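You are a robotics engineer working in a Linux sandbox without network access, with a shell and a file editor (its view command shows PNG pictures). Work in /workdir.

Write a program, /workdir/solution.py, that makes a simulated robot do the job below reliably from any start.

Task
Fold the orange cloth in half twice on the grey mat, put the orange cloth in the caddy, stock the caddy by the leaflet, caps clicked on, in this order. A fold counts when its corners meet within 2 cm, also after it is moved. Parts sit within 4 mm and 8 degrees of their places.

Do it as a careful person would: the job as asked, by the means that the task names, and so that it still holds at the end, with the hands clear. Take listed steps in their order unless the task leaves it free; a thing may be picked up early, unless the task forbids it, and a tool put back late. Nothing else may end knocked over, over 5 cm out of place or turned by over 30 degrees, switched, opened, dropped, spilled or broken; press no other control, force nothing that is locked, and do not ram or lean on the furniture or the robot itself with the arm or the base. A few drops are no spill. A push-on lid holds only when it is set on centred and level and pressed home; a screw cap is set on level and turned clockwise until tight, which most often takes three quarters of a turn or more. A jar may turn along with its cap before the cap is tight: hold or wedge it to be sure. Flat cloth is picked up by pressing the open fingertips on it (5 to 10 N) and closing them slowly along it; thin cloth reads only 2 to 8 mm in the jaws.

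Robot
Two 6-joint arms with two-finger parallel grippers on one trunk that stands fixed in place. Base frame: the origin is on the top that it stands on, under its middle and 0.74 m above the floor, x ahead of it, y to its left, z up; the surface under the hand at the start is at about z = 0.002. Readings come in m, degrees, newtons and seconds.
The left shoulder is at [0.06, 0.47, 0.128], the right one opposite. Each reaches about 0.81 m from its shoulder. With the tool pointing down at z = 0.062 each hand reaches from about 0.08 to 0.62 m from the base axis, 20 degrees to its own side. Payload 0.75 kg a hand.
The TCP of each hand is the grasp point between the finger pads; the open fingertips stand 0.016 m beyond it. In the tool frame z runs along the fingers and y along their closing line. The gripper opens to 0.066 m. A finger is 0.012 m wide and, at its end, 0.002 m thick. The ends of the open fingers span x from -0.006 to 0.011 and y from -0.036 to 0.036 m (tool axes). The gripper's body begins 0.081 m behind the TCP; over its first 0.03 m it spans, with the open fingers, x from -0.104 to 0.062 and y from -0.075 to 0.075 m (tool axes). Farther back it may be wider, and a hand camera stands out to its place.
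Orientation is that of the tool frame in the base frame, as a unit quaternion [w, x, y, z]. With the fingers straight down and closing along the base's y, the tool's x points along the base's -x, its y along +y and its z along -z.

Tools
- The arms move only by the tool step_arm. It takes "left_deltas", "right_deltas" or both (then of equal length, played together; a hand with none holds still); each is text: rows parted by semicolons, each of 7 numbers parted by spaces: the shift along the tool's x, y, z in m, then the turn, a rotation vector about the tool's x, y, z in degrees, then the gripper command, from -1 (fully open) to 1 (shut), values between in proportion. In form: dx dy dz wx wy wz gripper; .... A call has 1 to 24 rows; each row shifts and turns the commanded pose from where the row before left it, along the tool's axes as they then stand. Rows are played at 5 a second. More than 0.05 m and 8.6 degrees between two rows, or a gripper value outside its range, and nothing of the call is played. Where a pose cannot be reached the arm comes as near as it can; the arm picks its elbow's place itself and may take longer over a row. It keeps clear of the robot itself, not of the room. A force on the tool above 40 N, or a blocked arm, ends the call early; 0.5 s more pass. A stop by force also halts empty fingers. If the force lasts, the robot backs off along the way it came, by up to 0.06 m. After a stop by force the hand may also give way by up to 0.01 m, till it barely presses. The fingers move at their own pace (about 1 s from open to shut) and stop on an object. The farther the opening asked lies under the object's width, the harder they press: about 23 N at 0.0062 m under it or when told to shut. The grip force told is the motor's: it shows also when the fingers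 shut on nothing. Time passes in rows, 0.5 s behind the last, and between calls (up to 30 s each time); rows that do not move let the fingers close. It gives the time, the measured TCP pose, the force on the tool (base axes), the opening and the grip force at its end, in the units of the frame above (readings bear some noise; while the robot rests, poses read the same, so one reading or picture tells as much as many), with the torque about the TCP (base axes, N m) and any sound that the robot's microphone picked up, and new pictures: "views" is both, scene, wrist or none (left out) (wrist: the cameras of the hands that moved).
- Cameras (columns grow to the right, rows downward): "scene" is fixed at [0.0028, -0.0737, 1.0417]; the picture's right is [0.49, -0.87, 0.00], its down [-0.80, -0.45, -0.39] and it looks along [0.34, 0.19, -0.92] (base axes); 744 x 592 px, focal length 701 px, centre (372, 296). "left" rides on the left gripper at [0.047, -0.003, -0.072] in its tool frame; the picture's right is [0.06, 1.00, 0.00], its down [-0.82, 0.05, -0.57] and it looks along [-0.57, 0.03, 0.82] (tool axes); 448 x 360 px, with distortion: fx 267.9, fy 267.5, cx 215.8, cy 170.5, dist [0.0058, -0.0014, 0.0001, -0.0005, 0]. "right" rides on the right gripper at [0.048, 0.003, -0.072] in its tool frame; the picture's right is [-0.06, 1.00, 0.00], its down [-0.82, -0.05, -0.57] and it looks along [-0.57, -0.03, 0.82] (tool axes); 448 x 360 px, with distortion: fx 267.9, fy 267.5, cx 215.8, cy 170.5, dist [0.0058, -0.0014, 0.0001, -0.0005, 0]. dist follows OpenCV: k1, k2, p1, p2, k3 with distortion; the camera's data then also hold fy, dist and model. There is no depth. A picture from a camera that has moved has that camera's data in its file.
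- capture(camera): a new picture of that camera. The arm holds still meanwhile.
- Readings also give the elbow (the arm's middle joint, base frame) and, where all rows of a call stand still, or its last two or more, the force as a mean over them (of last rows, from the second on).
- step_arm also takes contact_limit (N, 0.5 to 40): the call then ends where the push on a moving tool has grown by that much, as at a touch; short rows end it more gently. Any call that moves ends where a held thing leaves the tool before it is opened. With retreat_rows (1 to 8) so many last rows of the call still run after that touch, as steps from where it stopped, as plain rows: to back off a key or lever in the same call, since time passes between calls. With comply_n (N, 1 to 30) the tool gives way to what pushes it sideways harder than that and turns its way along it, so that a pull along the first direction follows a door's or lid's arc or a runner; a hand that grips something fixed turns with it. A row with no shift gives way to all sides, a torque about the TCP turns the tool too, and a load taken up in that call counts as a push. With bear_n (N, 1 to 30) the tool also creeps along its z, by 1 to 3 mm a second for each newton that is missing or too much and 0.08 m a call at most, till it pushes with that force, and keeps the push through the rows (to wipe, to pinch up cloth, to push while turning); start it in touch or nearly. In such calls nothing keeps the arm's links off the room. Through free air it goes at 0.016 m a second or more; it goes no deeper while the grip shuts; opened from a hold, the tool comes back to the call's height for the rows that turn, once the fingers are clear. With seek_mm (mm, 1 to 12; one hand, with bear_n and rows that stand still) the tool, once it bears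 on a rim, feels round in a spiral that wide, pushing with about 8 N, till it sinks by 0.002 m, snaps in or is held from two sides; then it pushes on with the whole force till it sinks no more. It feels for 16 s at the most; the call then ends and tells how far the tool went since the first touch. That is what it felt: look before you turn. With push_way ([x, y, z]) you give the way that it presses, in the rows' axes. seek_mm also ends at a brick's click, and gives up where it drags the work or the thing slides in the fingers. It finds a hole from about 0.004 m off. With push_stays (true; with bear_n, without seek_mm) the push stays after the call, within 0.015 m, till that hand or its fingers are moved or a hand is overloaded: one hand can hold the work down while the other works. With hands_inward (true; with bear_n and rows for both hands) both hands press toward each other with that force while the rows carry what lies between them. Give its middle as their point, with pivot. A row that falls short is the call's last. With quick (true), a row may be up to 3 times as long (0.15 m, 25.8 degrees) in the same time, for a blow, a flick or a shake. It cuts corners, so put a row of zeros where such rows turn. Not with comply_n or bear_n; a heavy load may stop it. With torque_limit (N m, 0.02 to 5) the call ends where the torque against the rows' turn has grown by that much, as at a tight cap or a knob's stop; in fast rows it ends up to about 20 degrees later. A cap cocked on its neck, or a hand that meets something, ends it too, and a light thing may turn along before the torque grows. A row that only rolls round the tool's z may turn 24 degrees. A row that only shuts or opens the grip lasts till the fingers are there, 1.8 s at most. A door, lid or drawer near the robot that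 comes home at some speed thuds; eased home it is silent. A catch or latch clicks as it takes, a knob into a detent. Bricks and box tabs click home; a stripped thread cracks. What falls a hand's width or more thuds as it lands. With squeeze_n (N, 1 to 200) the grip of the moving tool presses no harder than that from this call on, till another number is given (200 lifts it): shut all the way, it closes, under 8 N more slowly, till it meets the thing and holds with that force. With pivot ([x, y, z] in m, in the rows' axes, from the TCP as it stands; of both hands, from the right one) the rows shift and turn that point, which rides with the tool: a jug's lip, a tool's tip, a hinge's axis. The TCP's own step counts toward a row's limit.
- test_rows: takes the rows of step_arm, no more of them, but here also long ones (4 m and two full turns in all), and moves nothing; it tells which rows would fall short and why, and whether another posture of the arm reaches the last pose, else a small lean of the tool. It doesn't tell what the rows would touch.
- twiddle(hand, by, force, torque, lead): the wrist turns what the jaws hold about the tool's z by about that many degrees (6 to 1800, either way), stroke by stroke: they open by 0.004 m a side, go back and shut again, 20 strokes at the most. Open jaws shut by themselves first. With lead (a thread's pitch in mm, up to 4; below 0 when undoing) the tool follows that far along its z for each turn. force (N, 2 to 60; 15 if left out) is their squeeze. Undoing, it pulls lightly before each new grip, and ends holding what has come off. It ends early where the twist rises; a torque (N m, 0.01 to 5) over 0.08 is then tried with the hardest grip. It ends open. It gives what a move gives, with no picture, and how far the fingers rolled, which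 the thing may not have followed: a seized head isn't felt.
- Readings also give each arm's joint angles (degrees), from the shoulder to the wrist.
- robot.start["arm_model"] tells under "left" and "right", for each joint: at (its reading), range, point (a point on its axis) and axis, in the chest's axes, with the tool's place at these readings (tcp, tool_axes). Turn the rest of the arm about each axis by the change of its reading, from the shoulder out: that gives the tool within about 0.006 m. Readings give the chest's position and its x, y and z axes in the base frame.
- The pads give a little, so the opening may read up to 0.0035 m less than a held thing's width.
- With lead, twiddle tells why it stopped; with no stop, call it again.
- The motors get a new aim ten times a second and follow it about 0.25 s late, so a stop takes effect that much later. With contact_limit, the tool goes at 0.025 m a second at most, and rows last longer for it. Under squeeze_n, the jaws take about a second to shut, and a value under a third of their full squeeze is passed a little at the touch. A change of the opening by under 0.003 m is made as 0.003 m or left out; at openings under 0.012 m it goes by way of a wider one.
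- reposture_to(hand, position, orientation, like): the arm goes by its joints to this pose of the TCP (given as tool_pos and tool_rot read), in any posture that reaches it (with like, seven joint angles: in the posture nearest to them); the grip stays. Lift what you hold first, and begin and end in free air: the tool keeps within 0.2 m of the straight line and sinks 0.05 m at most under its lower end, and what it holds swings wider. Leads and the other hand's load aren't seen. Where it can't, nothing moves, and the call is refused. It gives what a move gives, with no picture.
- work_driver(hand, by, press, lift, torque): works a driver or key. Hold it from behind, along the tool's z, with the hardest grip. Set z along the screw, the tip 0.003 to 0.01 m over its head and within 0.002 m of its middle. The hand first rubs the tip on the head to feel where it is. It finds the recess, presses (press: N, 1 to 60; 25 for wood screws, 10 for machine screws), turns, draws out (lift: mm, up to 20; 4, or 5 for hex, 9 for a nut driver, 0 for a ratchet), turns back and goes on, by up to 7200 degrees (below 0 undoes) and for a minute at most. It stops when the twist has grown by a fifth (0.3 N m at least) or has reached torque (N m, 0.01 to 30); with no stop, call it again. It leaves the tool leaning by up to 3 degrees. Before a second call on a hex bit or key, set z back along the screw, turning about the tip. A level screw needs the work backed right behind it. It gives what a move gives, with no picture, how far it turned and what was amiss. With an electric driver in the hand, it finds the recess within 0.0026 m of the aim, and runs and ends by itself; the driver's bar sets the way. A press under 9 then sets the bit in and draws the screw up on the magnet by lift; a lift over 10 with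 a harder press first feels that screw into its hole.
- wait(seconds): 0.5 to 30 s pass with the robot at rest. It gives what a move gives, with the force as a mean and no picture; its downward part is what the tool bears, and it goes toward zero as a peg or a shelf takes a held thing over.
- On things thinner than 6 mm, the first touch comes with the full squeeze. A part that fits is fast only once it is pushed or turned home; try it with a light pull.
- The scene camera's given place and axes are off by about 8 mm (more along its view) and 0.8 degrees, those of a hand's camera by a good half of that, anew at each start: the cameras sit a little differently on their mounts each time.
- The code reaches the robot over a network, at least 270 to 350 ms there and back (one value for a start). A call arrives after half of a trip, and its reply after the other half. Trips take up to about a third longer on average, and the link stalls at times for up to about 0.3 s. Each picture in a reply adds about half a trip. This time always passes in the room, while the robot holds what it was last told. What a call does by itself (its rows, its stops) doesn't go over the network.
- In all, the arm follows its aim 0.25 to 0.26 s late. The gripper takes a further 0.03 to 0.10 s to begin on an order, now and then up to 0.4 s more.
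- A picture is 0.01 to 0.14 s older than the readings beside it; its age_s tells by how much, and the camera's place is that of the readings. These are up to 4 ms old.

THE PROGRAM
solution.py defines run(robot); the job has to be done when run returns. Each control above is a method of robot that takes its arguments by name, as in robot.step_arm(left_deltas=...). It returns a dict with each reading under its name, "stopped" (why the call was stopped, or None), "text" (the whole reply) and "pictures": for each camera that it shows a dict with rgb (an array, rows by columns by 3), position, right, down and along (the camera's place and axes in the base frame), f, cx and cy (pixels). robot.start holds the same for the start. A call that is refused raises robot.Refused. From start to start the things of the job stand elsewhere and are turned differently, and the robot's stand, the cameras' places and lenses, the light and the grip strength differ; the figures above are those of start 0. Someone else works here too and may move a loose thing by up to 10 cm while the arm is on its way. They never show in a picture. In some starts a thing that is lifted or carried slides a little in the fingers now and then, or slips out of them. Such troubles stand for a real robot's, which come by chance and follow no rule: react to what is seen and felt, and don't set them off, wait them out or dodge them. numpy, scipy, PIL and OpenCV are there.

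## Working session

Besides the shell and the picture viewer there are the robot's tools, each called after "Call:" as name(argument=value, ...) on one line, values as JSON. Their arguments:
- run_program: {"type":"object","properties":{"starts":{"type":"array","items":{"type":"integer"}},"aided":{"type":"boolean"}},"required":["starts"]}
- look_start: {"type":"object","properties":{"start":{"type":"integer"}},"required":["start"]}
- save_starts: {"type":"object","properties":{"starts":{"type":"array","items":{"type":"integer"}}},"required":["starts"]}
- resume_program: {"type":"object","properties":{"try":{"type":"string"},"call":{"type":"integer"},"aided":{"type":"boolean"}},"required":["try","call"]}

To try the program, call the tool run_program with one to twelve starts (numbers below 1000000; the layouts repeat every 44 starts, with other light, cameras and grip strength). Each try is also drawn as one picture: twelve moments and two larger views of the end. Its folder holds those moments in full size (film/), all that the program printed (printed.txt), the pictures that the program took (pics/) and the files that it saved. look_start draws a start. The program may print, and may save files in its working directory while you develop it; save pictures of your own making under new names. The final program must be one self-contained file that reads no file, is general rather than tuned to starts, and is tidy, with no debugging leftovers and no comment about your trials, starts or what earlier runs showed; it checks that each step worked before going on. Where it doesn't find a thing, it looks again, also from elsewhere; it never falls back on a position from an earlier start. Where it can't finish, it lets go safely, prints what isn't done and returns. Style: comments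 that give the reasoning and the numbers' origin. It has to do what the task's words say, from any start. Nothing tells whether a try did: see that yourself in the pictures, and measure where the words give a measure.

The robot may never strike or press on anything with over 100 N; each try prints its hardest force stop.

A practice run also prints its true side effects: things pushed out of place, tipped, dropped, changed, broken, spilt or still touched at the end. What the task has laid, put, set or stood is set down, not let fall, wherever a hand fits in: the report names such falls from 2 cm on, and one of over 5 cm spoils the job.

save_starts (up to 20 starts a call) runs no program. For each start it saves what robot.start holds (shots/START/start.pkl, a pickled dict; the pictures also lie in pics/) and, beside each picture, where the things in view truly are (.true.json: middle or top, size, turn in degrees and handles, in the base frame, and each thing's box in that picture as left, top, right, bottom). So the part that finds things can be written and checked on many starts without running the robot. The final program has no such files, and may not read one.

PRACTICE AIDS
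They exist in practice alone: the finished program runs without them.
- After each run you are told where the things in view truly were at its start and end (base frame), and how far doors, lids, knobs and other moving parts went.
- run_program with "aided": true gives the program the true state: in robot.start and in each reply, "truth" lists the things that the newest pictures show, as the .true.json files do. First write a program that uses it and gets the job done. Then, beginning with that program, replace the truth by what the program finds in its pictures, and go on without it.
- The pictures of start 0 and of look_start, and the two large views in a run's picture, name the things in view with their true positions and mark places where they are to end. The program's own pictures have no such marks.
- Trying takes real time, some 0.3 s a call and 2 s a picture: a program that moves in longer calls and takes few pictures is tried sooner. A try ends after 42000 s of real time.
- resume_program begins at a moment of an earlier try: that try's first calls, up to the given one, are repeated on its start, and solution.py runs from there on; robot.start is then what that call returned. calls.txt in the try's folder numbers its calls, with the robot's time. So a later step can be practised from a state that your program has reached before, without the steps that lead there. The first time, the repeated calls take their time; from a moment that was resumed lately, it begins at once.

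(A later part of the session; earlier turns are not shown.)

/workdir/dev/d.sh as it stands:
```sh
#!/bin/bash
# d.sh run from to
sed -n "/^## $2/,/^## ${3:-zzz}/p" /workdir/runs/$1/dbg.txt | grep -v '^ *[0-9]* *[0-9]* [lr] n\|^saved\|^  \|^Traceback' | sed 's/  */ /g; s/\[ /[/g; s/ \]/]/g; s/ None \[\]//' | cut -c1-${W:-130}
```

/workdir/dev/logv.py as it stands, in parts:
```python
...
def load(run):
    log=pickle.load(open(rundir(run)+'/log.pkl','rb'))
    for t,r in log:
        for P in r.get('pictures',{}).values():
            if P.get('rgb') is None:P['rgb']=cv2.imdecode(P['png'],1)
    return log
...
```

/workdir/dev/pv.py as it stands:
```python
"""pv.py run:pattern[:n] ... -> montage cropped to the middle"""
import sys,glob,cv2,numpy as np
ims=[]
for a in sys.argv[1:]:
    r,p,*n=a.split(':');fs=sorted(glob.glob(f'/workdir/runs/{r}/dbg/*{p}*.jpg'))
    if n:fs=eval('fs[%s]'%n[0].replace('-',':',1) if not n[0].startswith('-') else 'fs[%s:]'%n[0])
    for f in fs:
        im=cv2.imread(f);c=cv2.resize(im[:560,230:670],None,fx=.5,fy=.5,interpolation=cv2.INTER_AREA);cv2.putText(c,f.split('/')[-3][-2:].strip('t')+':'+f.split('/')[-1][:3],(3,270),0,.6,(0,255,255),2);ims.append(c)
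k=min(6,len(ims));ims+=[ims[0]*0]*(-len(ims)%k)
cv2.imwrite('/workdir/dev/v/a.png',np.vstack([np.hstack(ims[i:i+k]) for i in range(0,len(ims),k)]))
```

```bash
cd /workdir; dev/d.sh 024_start0 bottle | head -18; dev/d.sh 024_start11 'black cap' | head -24; grep -B3 -A1 'LOST.*held' runs/024_start{8,10}/dbg.txt -h | cut -c1-330; dev/d.sh 024_start10 'blue cap' | head -8; cd dev; python3 -c "
from fake import *
for run in('024_start8','024_start10'):
  log=load(run)
  for i,(t,r) in enumerate(log):
    if r.get('stopped'):print(i,r['stopped'],r['text'].split('\n')[-3:],r['time_s']-log[i-1][1]['time_s'],len(r['_call'][1]['left_deltas'].split(';')))
"
```

```text
## bottle
caddy [-0.3 -0.1 -0.1] [[315, 322], [404, 407]]
found {'blower': [492, 312], 'tube': [178, 90], 'pot': [301, 298], 'lid': [197, 377], 'blue cap': [367, 419], 'black cap': [272, 4
see bottle [3.6 -0.8 -0.] 0.95
see bottle [-0.9 0.9 0.1] 0.94
grip bottle 0.0303 17.8 [1.6 -0. 55.]
true [1.8 0.8 -0.] 0 
true [1.2 -0.5 0.7] 0 
caddy [0.2 0.5 0.1] [[30, 30], [26, 28]]
caddy [-0.2 -0.4 -0.] [[33, 41], [13, 14]]
at bottle [0.1 -0.7 23.1] [1.2, -1.3, 1.5] 0
true [2. 0.2 -0.3] 0 ('off', [1.2, -0.2])
at bottle [1.6 -4.2 17.9] [0.7, -1.4, 10.1] 0
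true [-0.2 -0.2 1.9] 7 
caddy [0.2 0.6 0.1] [[29, 29], [17, 24]]
caddy [-0.5 -0.4 -0.1] [[30, 39], [14, 19]]
at bottle [0.6 -0.1 22.4] [0.7, -0.1, 2.0] 0
true [1.2 0.1 1.2] 6 ('off', [0.5, 0.5])
## black cap
see black cap [-0.7 -0.4 -0.] 0.92
see black cap [-1.4 1. -0.3] 0.8
grip black cap 0.0238 33.1 [2.9 0. 18.8]
true [1.4 0.8 -0.] 0 
true [2.2 -0.5 0.6] 1 
caddy [0.9 -1.1 0.1] [[12, 12], [2, 2]]
caddy [0. -0.5 -0.1] [[8, 8], [0, 0]]
at black cap [0.1 -0.2 14.3] [0.4, -1.0, 2.1] 1
true [0.1 -0.1 0.9] 0 ('off', [0.4, 0.0])
at black cap [0.6 -0.2 7.9] [-0.4, 0.0, 4.9] 1
at black cap [0.8 -2.6 6.8] [-1.4, 0.8, 21.1] 1
at black cap [0.6 -2.6 6.4] [-1.3, 0.7, 26.6] 1
at black cap [0.2 -1.5 4.7] [-0.1, 0.3, 30.1] 1
at black cap [-3.5 0.5 -4.7] [0.0, 0.3, 26.4] 1
true [0.6 0.8 -6.8] 13 
caddy [-0. 0. 0.] [[12, 12], [2, 2]]
caddy [0.1 -0.1 -0.1] [[7, 8], [0, 0]]
at black cap [-0.1 -0.9 14.5] [0.1, -1.0, 2.9] 1
true [0.9 1.3 -5.8] 13 ('off', [0.2, 1.0])
at black cap [-0.5 -0. 4.1] [-2.1, 2.4, 0.6] 1
at black cap [-0.5 1.2 -3.4] [1.2, -1.0, 6.4] 1
at black cap [-0.8 1.3 -4.2] [0.2, -0.8, 14.8] 1
at black cap [-2.3 1.5 -4.7] [0.1, 1.1, 20.4] 1
true [0.5 0.5 0. ] 0 
137  330 l n13 [0.1944 0.2575 0.1333] e [-124.2   74.9  -40.7    0.3    0.3    0.5] F [-1.4, 2.1, 0.1] op 0.0 5.8  ['stopped in row 5 (left hand): the held thing left the tool; the commanded pose is now the measured one']
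true [ 30.1  34.  114.6] 90 
## LOST pot held stopped in row 5 (left hand): the held thing left the tool; the commanded pose is now the measured one
{'name': 'green putty pot', 'centre': [0.209, 0.299, 0.017], 'size': [0.034, 0.034, 0.044], 'yaw': -14.0, 'tilt': 90, 'foot_top_z': [-0.004, 0.038]}
--
true [ 2.4  1.2 -0. ] 0 
 38  122 l n13 [0.252  0.1225 0.1443] e [ -73.6 -149.9  -29.7    0.     0.2  -24.4] F [0.4, -1.6, -1.9] op 0.0 25.9  ['stopped in row 5 (left hand): the held thing left the tool; the commanded pose is now the measured one']
true [  0.9 -10.  105. ] 0 
## LOST bottle held stopped in row 5 (left hand): the held thing left the tool; the commanded pose is now the measured one
{'name': 'white spray bottle', 'centre': [0.239, 0.117, 0.048], 'size': [0.032, 0.032, 0.096], 'yaw': -163.0, 'tilt': 0, 'foot_top_z': [0.0, 0.096]}
## blue cap
## LOST blue cap pick None
{'name': 'blue bottle cap', 'centre': [0.509, 0.375, 0.015], 'size': [0.024, 0.024, 0.029], 'yaw': 149.0, 'tilt': 0, 'foot_top_z':
caddy [-0.3 -0.8 -0.7] [[324, 347], [294, 297]]
found {'blower': [390, 366], 'tube': [299, 340], 'pot': [184, 158], 'lid': [121, 291], 'blue cap': [513, 376], 'black cap': [506, 
see blue cap [-1.4 0.1 0.] 0.66
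see blue cap [-0.3 -0.2 0.2] 0.6
grip blue cap 0.0229 33.1 [1.9 -0. 23.3]
137 stopped in row 5 (left hand): the held thing left the tool; the commanded pose is now the measured one ['chest position: [0.0001, 0.0001, 0.1278]', 'chest axes: [[1.0, 0.0, 0.0], [0.0, 1.0, 0.0], [0.0, 0.0, 1.0]]', 'stopped in row 5 (left hand): the held thing left the tool; the commanded pose is now the measured one'] 2.599999999999966 13
38 stopped in row 5 (left hand): the held thing left the tool; the commanded pose is now the measured one ['chest position: [0.0001, -0.0002, 0.128]', 'chest axes: [[1.0, 0.0, 0.0], [0.0, 1.0, 0.0], [0.0, 0.0, 1.0]]', 'stopped in row 5 (left hand): the held thing left the tool; the commanded pose is now the measured one'] 2.5 13
```

```bash
cd /workdir; for d in runs/024*; do for n in 'blue cap' 'black cap' lid; do grep -h "^at $n" $d/dbg.txt | sed 's/  */ /g' | python3 -c "
import sys,re
o=[]
for l in sys.stdin:
    v=re.findall(r'-?\d+\.?\d*',l);o.append('%s/%s/%s'%(v[2],v[5],v[-1]))
if o:print('${d##*t}','$n',' '.join(o[1:7]))"; done; done; python3 dev/pv.py 024_start0:heldbot:2-4 024_start8:heldblo:2-3 024_start4:heldpot:2-3 024_start4:heldlid:2-3 024_start11:heldblack:2-3
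```

```text
1 blue cap 6.5/1.6/0 0.3/14.3/0 0.1/19.0/0 -0.9/25.2/1
1 black cap 8.5/9.0/1 6.8/21.9/1 -3./14.8/2
1 lid 5.9/1.8/2 -0.6/9.8/3
10 blue cap 11.3/14.5/0 27.3/2.3/0 6.6/2.3/0 0.9/13.4/0 -0./19.4/1
10 black cap 7.5/2.1/1 1./13.5/1 -0.2/18.8/2
10 lid 6.1/2.3/2 -0.9/11.8/2 -1.7/16.7/3
11 blue cap 6./2.3/0 0.6/16.7/0 -0.4/21.3/1
11 black cap 7.9/4.9/1 6.8/21.1/1 6.4/26.6/1 4.7/30.1/1 -4.7/26.4/1 14.5/2.9/1
4 blue cap 11.2/12.5/0 27./2.6/0 6.9/1.9/0 2./14.7/0 1.1/19.1/1
4 black cap 6.5/2.2/1 0.1/16.8/1 -0./20.0/1 -2.4/25.6/2
4 lid 6.8/2.7/2 -0.9/13.8/2 -1./19.5/2 -1.9/27.7/3
8 blue cap 10.5/10.7/0 26.1/2.7/0 6.3/2.9/0 1.1/12.5/0 -0.5/20.5/1
8 black cap 8.8/8.5/1 0.4/11.2/1 -1.1/19.4/2
```

View /workdir/dev/v/a.png

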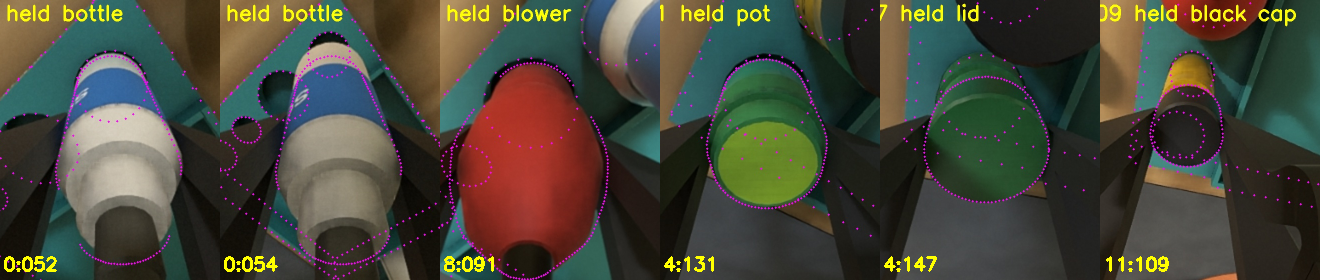

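```bash
cd /workdir; wc -l src/*.py dev/*.py; cat src/h_stock.py
```

```text
   171 src/a_kin.py
   475 src/b_view.py
   209 src/c_arm.py
   153 src/d_room.py
   180 src/e_find.py
    87 src/f_sheet.py
    97 src/g_cloth.py
   213 src/h_stock.py
    95 dev/base.py
    16 dev/build.py
    12 dev/c1.py
   103 dev/cal1.py
    35 dev/cal2.py
    34 dev/cal3.py
    43 dev/cal4.py
    93 dev/cl.py
   101 dev/cl2.py
   111 dev/cl3.py
    25 dev/col.py
     6 dev/ed.py
    29 dev/fake.py
    40 dev/fing.py
    17 dev/fr.py
    21 dev/fr2.py
    31 dev/fr3.py
    26 dev/h1.py
    82 dev/hook.py
    22 dev/k1.py
  1683 dev/lib.py
    25 dev/logv.py
    17 dev/mont.py
    28 dev/p1.py
     5 dev/p2.py
    16 dev/p3.py
    14 dev/p4.py
     9 dev/p5.py
    84 dev/pa1.py
    10 dev/pv.py
     9 dev/q1.py
    44 dev/replay.py
     5 dev/sv.py
    28 dev/t1.py
     8 dev/t2.py
     4 dev/t3.py
    22 dev/t4.py
    11 dev/t5.py
     4 dev/t6.py
    25 dev/top.py
    16 dev/x1.py
    54 dev/x10.py
     4 dev/x11.py
     7 dev/x12.py
    18 dev/x13.py
     4 dev/x14.py
    16 dev/x2.py
    17 dev/x3.py
    15 dev/x4.py
    24 dev/x5.py
    12 dev/x6.py
    24 dev/x7.py
     8 dev/x8.py
     7 dev/x9.py
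  4804 total
# ---------------------------------------------------------------------------------------------
# Stocking the caddy
# ---------------------------------------------------------------------------------------------

HAND = "left"       # the parts and the caddy stand on its side
# The leaflet's steps after the cloth: (part, socket, what it goes on, its foot's height on that).
LEAFLET = (("bottle", 0, None, 0), ("blue cap", 0, "bottle", 0.072), ("blower", 1, None, 0),
           ("tube", 2, None, 0), ("black cap", 2, "tube", 0.068),
           ("pot", 3, None, 0), ("lid", 3, "pot", 0.036))
IN_HAND = np.r_[4, 0.7, 4, 1, 4, 0.01]      # a part slides and turns along the pads, hardly across


def left_view(arms, room, load=None):
    """The hand's picture, with a note of where parts cover it."""
    view = arms.view(HAND)
    view.covered = covers(view, room, room.feet)
    if load:
        view.covered |= load.part.cover(view, load.pose(view.tool))
    view.covered = grow(view.covered, 3)
    return view


def left_views(arms, room, poses, load=None):
    views = []
    for pose in poses:
        travel(arms, {HAND: pose}, look=True)
        views.append(left_view(arms, room, load))
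    return views


def note_parts(room, views, names):
    """Find these parts anew, the striking ones first."""
    for name in names:
        room.feet.pop(name, None)
    for name in (name for name in PARTS if name in names):
        foot = find_part(room, name, views)
        if foot is not None:
            room.feet[name] = foot


def look_round(arms, room):
    """Find the caddy and all loose parts again; for what stays missing, look from other sides."""
    loose = [name for name in PARTS if name not in room.stocked]
    arms.jaws[HAND] = FULL_OPENING
    views = seek_caddy(arms, room)
    note_parts(room, views, loose)
    missing = [name for name in loose if name not in room.feet]
    if missing:
        note_parts(room, views + left_views(arms, room, ELSEWHERE), missing)
    dbg("found", {n: (f[:2] * 1e3).round().astype(int).tolist() for n, f in room.feet.items()})  #DBG


def seek_caddy(arms, room, load=None):
    views = []
    for poses in ([pair[HAND] for pair in SURVEY], ELSEWHERE):
        views += left_views(arms, room, poses, load)
        if caddy_in_place(room.world, views) or find_caddy(room.world, views, ("mat",)):
            return views
    raise Trouble("the caddy was not found")


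def best_yaw(room, tip, opening, skip):
    """The turn of the upright hand that leaves it most room, as far as that matters."""
    outward = heading(tip - SHOULDER[HAND])

    def cost(turn):
        poses = [tip_pose(at_height(tip, z), (outward + turn, 0, 0)) for z in (tip[2], SAFE_Z)]
        return (abs(turn) / 20 + 3000 * max(0, 0.02 - room.clearance(poses[0], opening, skip))
                + max(strain(HAND, pose) for pose in poses))
    return outward + min(range(-150, 151, 10), key=cost)


class Load:
    """A part in the fingers. own is its pose in the tool frame, with x toward the camera."""

    def __init__(self, arms, name, foot):
        self.arms, self.name, self.part = arms, name, PARTS[name]
        p, R = arms.pose(HAND)
        self.own = R.T @ (foot - p) * [1, 0, 1], np.diag([1.0, -1.0, -1.0])
        self.first_view = arms.view(HAND)

    def held(self):
        # The pads give by up to 0.0035 and the rubber bulb by some more.
        return self.arms.opening(HAND) > 2 * self.part.radius - 0.009

    def pose(self, tool):
        return tool[0] + tool[1] @ self.own[0], tool[1] @ self.own[1]

    def tool_for(self, foot, yaw):
        """The tool pose that has the part upright with its foot here."""
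        R = tool_rot(yaw)
        R = rot(np.degrees(np.cross(R @ self.own[1][:, 2], UP))) @ R
        return foot - R @ self.own[0], R


def descend(arms, pose, heights):
    """Down to the pose by stages. Each mends the last one's miss without turning a joint back."""
    return all(arms.move(HAND, (pose[0] + UP * h, pose[1]), step=0.012, rest=1) for h in heights)


def confirm(room, name, view):
    """The foot of a part as this view has it, if it stands about where it is expected, or None."""
    part, free, expected = PARTS[name], [unhidden(view, room, name)], room.parts()[name]
    pose = part.fit([view], upright(expected), STANDING, free)
    dbg("see", name, ((pose[0] - expected) * 1e3).round(1), np.round(part.likeness([view], pose, free)[0], 2)); dbg_part(view, [(name, pose)], "over " + name)  #DBG
    return at_height(pose[0], expected[2]) if part.likeness([view], pose, free)[0] > 0.4 else None


def pick_up(arms, room, name):
    """Take hold of a standing part from above. Gives its Load, or None if it has to be sought."""
    part = PARTS[name]
    opening = min(2 * part.radius + 0.018, FULL_OPENING)

    def over(height, back=0.0):
        return tip_pose(room.feet[name] - toward(yaw) * back + UP * height, (yaw, 0, 0))

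    # Things get moved, so it and the tall parts round it are looked at before the hand goes down.
    yaw = best_yaw(room, room.feet[name] + UP * part.grip, opening, (name,))
    arms.jaws[HAND] = FULL_OPENING
    view, = left_views(arms, room, [over(0.18, 0.04)])
    for other in ("blower", "tube", "pot", "bottle"):
        found = find_part(room, other, [view]) if other in room.feet else None
        if found is not None and norm(found - room.feet[other]) > 0.015:
            return None
    found = confirm(room, name, view)
    if found is None:
        return None
    room.feet[name], arms.jaws[HAND] = found, opening
    if not arms.move(HAND, over(0.15), over(part.height + 0.012), look=True):
        return None
    found = confirm(room, name, arms.view(HAND))
    if found is None:
        return None
    room.feet[name] = found
    if not descend(arms, over(part.grip), (0.008, 0)):
        return None
    arms.set_jaws({HAND: 0}, look=True, squeeze_n=part.squeeze)
    load = Load(arms, name, found)
    dbg("grip", name, arms.opening(HAND), arms.reply["left_grasp_force"], (load.own[0] * 1e3).round(1)); dbg_held(arms, load)  #DBG
    if not load.held():
        arms.set_jaws({HAND: opening})
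        return None
    del room.feet[name]
    return load


def put_in(arms, room, load, socket, under, seat):
    """Set a part in its socket or press a cap on. Says whether it got home, or slipped out."""
    part, world = load.part, room.world
    own = SOCKETS[socket] + UP * (seat - SOCKET_DEPTH)
    rim = PARTS[under].height - seat if under else SOCKET_DEPTH
    opening = 2 * part.radius + 0.01
    for attempt in range(4):
        yaw = best_yaw(room, world.point("caddy", own) + UP * (part.grip + 0.008), opening, (under,))
        p, R = load.tool_for(world.point("caddy", own), yaw)
        view, = left_views(arms, room, [(at_height(p, SAFE_Z), R)], load)
        dbg_held(arms, load)  #DBG
        if not load.held():
            return False
        if not caddy_in_place(world, [view]):
            seek_caddy(arms, room, load)
            continue
        p, R = load.tool_for(world.point("caddy", own), yaw)
        arms.move(HAND, (at_height(p, SAFE_Z), R), (p + UP * (rim + 0.018), R), look=True)
        if not load.held():
            return False
        view = left_view(arms, room, load)
        caddy_in_place(world, [view], CLOSE)
        aim = view.for_arm(world.point("caddy", own))
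        p, R = load.tool_for(aim, yaw)

        def left():
            dbg("at", load.name, ((load.pose(arms.pose(HAND))[0] - aim) * 1e3).round(1), arms.reply["left_contact_force"], arms.reply["stopped"] or "", arms.snaps)  #DBG
            return load.pose(arms.pose(HAND))[0][2] - aim[2]

        descend(arms, (p, R), (rim + 0.009, rim + 0.003))
        left(); dbg_held(arms, load, own)  #DBG
        snaps = arms.snaps
        entry = max(rim - 0.008, 0.002) if not under else 0.006
        arms.push(HAND, (p + UP * entry, R), rows=2 + int((rim - entry) / 0.004))
        if left() > entry + 0.004:
            continue
        if not under:
            arms.push(HAND, (p, R), 3)
            home = left() < 0.004
        else:
            for force in (8, 16, 24, 31):
                if arms.snaps == snaps:
                    arms.push(HAND, (p, R), force, 3)
                    left()  #DBG
            home = arms.snaps > snaps
        if home:
            arms.push(HAND, arms.pose(HAND), rows=2)
            arms.set_jaws({HAND: opening}, rows=2)
            room.stocked[load.name] = own
            arms.move(HAND, shifted(arms, HAND, UP * (part.height - part.grip + 0.02)), step=0.012)
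            return True
    raise Trouble(f"the {load.name} does not go in")


def stock(arms, room):
    for name, *place in LEAFLET:
        dbg_tag(name); dbg_save("pre" + name.replace(" ", ""), arms, feet=room.feet, stocked=room.stocked)  #DBG
        for attempt in range(5):
            if attempt or name not in room.feet:
                look_round(arms, room)
            load = name in room.feet and pick_up(arms, room, name)
            if load and put_in(arms, room, load, *place):
                break
            dbg_lost(arms, name, load)  #DBG
        else:
            raise Trouble(f"the {name} is not in its place")
        dbg_result(arms, room, name)  #DBG
```

```bash
cd /workdir; cat src/c_arm.py
```

```text
# ---------------------------------------------------------------------------------------------
# Moving the arms
# ---------------------------------------------------------------------------------------------

ROWS_PER_CALL = 24
ROW_TURN = 6.0      # of the 8.6 degrees that a row may turn; the rest is room for the trailing
TRAVEL = 0.03       # m a row (0.15 m/s) in free air
GIVE = 0.2          # degrees that a joint's reading lags for each N m, measured against the table
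SAFE_Z = 0.19       # the fingertips then clear the tallest part, 0.118, with a cap in them


def trailing(side, joints, way):
    """How far each joint's command lies ahead of its reading; way (-1 to 1) is how it last turned.

    Measured in free air: the friction has a fixed part and one that grows with the load, and the
    shoulder also droops under the load.
    """
    load = gravity_torque(side, joints)
    friction = np.array([0.12, 0.15, 0.1, 0.12, 0.12, 0.12]) + np.array([0, 0.1, 0.07, 0, 0, 0]) * np.abs(load)
    return way * friction - np.array([0, 0.17, 0, 0, 0, 0]) * load


class Arms:
    """Both arms, addressed in true poses.

    Rows are steps from the last command, which is never told. It is taken to lie ahead of the
    joint readings by the trailing, so each move also makes up for what the one before fell short.
    """

    def __init__(self, robot, world):
        self.robot, self.world, self.reply = robot, world, robot.start
        self.way = {side: np.zeros(6) for side in SHOULDER}
        self.snaps = 0      # heard so far
        self.lead = {}      # of a command that was left beyond something firm
        self.jaws = {side: self.opening(side) for side in SHOULDER}

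    def joints(self, side):
        return inverse(side, *read_pose(self.reply, side))

    def pose(self, side):
        return self.world.tool_pose(side, self.joints(side))

    def tip(self, side):
        p, R = self.pose(side)
        return p + R @ TIP

    def opening(self, side):
        return self.reply[side + "_opening"]

    def play(self, tracks, look=False, **options):
        """Run equally long tracks of (joint readings, opening), one per hand, as rows.

        Says whether they ran to their end.
        """
        steps = [self.steps(side, track) for side, track in tracks.items()]
        rows = []
        for together in zip(*steps):    # a step that is too long for one row is split
            parts = 1 + int(max(max(norm(shift) / 0.049, norm(turn) / 8.5) for shift, turn, _ in together))
            rows += [[" ".join(f"{v:.6f}" for v in (*shift @ rot(turn * k / parts) / parts, *turn / parts, grip))
                      for shift, turn, grip in together] for k in range(parts)]
        for first in range(0, len(rows), ROWS_PER_CALL):
            lines = zip(*rows[first:first + ROWS_PER_CALL])
            last = first + ROWS_PER_CALL >= len(rows)
            self.reply = self.robot.step_arm(**{side + "_deltas": "; ".join(own) for side, own in zip(tracks, lines)},
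                                             views="wrist" if look and last else "none", **options)
            self.snaps += "snap" in self.reply["text"]
            dbg_move(self, {s: t[first:first + ROWS_PER_CALL] or t for s, t in tracks.items()}, options)  #DBG
            if self.reply["stopped"] or "out of reach" in self.reply["text"]:
                return False
        return True

    def steps(self, side, track):
        """(shift, turn, gripper command) from each command of the track to the next."""
        before, steps = self.joints(side), []
        p0, R0 = forward(side, before + self.lead.pop(side, 0) + trailing(side, before, self.way[side]))[:2]
        for joints, self.jaws[side] in track:
            # A joint that is asked for a tenth of a degree or more counts as turning that way.
            self.way[side] = np.clip(self.way[side] + 20 * (joints - before), -1, 1)
            p, R = forward(side, joints + trailing(side, joints, self.way[side]))[:2]
            steps.append((R0.T @ (p - p0), rotvec(R0.T @ R), np.clip(1 - 2 * self.jaws[side] / FULL_OPENING, -1, 1)))
            before, p0, R0 = joints, p, R
        return steps

    def track(self, routes, step):
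        """Tracks along routes of poses; the hands pass their n-th poses at the same time."""
        tracks = {side: [] for side in routes}
        here = {side: self.pose(side) for side in routes}
        *_, last = legs = list(zip(*routes.values()))
        for leg in legs:
            count = 0 if leg is not last else 1
            for side, end in zip(routes, leg):
                swing, roll = swing_and_roll(side, here[side], end)
                count = max(count, norm(end[0] - here[side][0]) / step, np.hypot(norm(swing), roll) / ROW_TURN)
            count = int(np.ceil(count - 1e-3))
            for side, end in zip(routes, leg):
                poses = between(side, here[side], end, np.linspace(0, 1, count + 1)[1:])
                tracks[side] += [(self.world.joints_for(side, pose), self.jaws[side]) for pose in poses]
                here[side] = end
        return tracks

    def move_all(self, routes, step=TRAVEL, rest=0, look=False, **options):
        tracks = self.track(routes, step)
        # A picture is up to 0.14 s older than its readings, so the hand rests a row before it.
        rest = max(rest, int(look))
        return self.play({side: t + t[-1:] * rest for side, t in tracks.items()}, look, **options)

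    def move(self, side, *route, **options):
        return self.move_all({side: route}, **options)

    def set_jaws(self, openings, rows=1, look=False, **options):
        tracks = {side: [(self.joints(side), o)
                         for o in np.linspace(self.jaws[side], opening, rows + 1)[1:]]
                  for side, opening in openings.items()}
        return self.play(tracks, look, **options)

    def settle(self, poses, within=0.001, tries=3):
        """Move again till the fingertips lie this close to where the poses put them."""
        for _ in range(tries):
            off = {side: [pose] for side, pose in poses.items()
                   if norm(self.tip(side) - pose[0] - pose[1] @ TIP) > within}
            if off:
                self.move_all(off, rest=1)

    def push(self, side, pose, force=0.0, rows=4):
        """Go to a pose that may be blocked, and press down on it with this force.

        Each joint is led by its own share of the load. A command that merely lies lower would
        tilt the soft arm and drag the work sideways.
        """
        start, end = self.joints(side) + self.lead.get(side, 0), self.world.joints_for(side, pose)
        end = end - GIVE * force * jacobian(side, end)[2]
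        track = [(joints, self.jaws[side]) for joints in np.linspace(start, end, rows + 1)[1:]]
        if self.play({side: track + track[-1:]}):
            self.lead[side] = end - self.joints(side)

    def view(self, side):
        """The hand's picture at the end of the last move, or a new one."""
        if side not in self.reply.get("pictures", {}):
            self.reply = {**self.reply, "pictures": self.robot.capture(camera=side)["pictures"]}
        return View(self.reply, side, self.world)

    def look(self, poses):
        self.move_all({side: [pose] for side, pose in poses.items()}, look=True)
        return [self.view(side) for side in poses]


# ---------------------------------------------------------------------------------------------
# The first look round
# ---------------------------------------------------------------------------------------------

def survey_pose(x, y, yaw):
    return np.array([x, y, 0.27]), tool_rot(yaw, -12)


# Places over the table from which the cameras cover all that the hands can reach. The fingers hide
# the lower corners of a picture, so the views overlap and turn.
SURVEY = [{"left": survey_pose(*left), "right": survey_pose(*right)} for left, right in (
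    ((0.33, 0.42, 0), (0.27, -0.16, 10)), ((0.30, 0.24, 0), (0.25, -0.30, 40)),
    ((0.33, 0.20, -50), (0.36, -0.34, 90)), ((0.27, 0.32, -110), (0.20, -0.22, -10)),
    ((0.30, 0.42, -150), (0.40, -0.26, 130)), ((0.42, 0.36, -120), (0.30, -0.22, 60)))]
ELSEWHERE = [survey_pose(*place) for place in (
    (0.26, 0.50, 20), (0.40, 0.46, -60), (0.38, 0.24, 60), (0.28, 0.16, 40), (0.22, 0.14, -60),
    (0.26, 0.10, -140), (0.16, 0.24, -150), (0.24, 0.30, 170))]
PARKED = {"left": (np.array([0.30, 0.36, 0.27]), tool_rot(-20)),
          "right": (np.array([0.28, -0.44, 0.27]), tool_rot(20))}


def check_poses(side, target, turns, leans, height):
    """Reachable poses that look at the target from several sides."""
    outward = heading(target - SHOULDER[side])
    poses = [looking_at(target, outward + turn, lean, height) for turn, lean in zip(turns, leans)]
    return [pose for pose in poses if reachable(side, *pose) and pose[0][0] < 0.45]


def survey(arms):
    """Find the mat and the caddy, and calibrate both arms on them. Gives the views."""
    world = arms.world
    arms.set_jaws({side: FULL_OPENING for side in SHOULDER})
    views = [view for poses in SURVEY for view in arms.look(poses)]
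    for side in SHOULDER:
        own = [view for view in views if view.side == side]
        world.mounts[side] = (np.mean([v.given_mount[0] for v in own], 0),
                              Rotation.from_matrix([v.given_mount[1] for v in own]).mean().as_matrix())
        world.learn_cast(own)
    world.adjust(views, ("fingers",), WIDE)

    mat = find_rectangle(views, View.grey, MAT_HALF, MAT_TOP)
    if mat is None:
        raise Trouble("the mat was not found")
    world.put("mat", *mat)
    if not find_caddy(world, [view for view in views if view.side == "left"], ("mat",)):
        raise Trouble("the caddy was not found")
    world.adjust(views, ("mat", "caddy"), WIDE, keep=False)

    # Lower and leaning postures, like those of the work, pin the joints' zeros down.
    middle = world.pose("mat")[0]
    for offset, turns, leans in (((0.12, 0.1), (-25, 25), (25, 10)), ((-0.1, 0.1), (-70, 0, 70), (0, 20, 0)),
                                 ((0.1, -0.1), (-40, 40), (-15, 15))):
        for pose in check_poses("right", middle + [*offset, 0], turns, leans, 0.16):
            views += arms.look({"right": pose})
    arms.move("right", PARKED["right"])
    for target, turns, leans in ((world.point("caddy", SOCKETS.mean(0)), (-100, -35, 35, 100), (0, -15, 0, 0)),
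                                 (middle + [-0.05, 0.13, 0], (-20, 15), (15, 30)),
                                 (middle + [0.08, 0.08, 0], (0,), (35,))):
        for pose in check_poses("left", target, turns, leans, 0.18):
            views += arms.look({"left": pose})
    arms.move("left", PARKED["left"])
    world.adjust(views, ("mat", "caddy"), WIDE)
    return views
```

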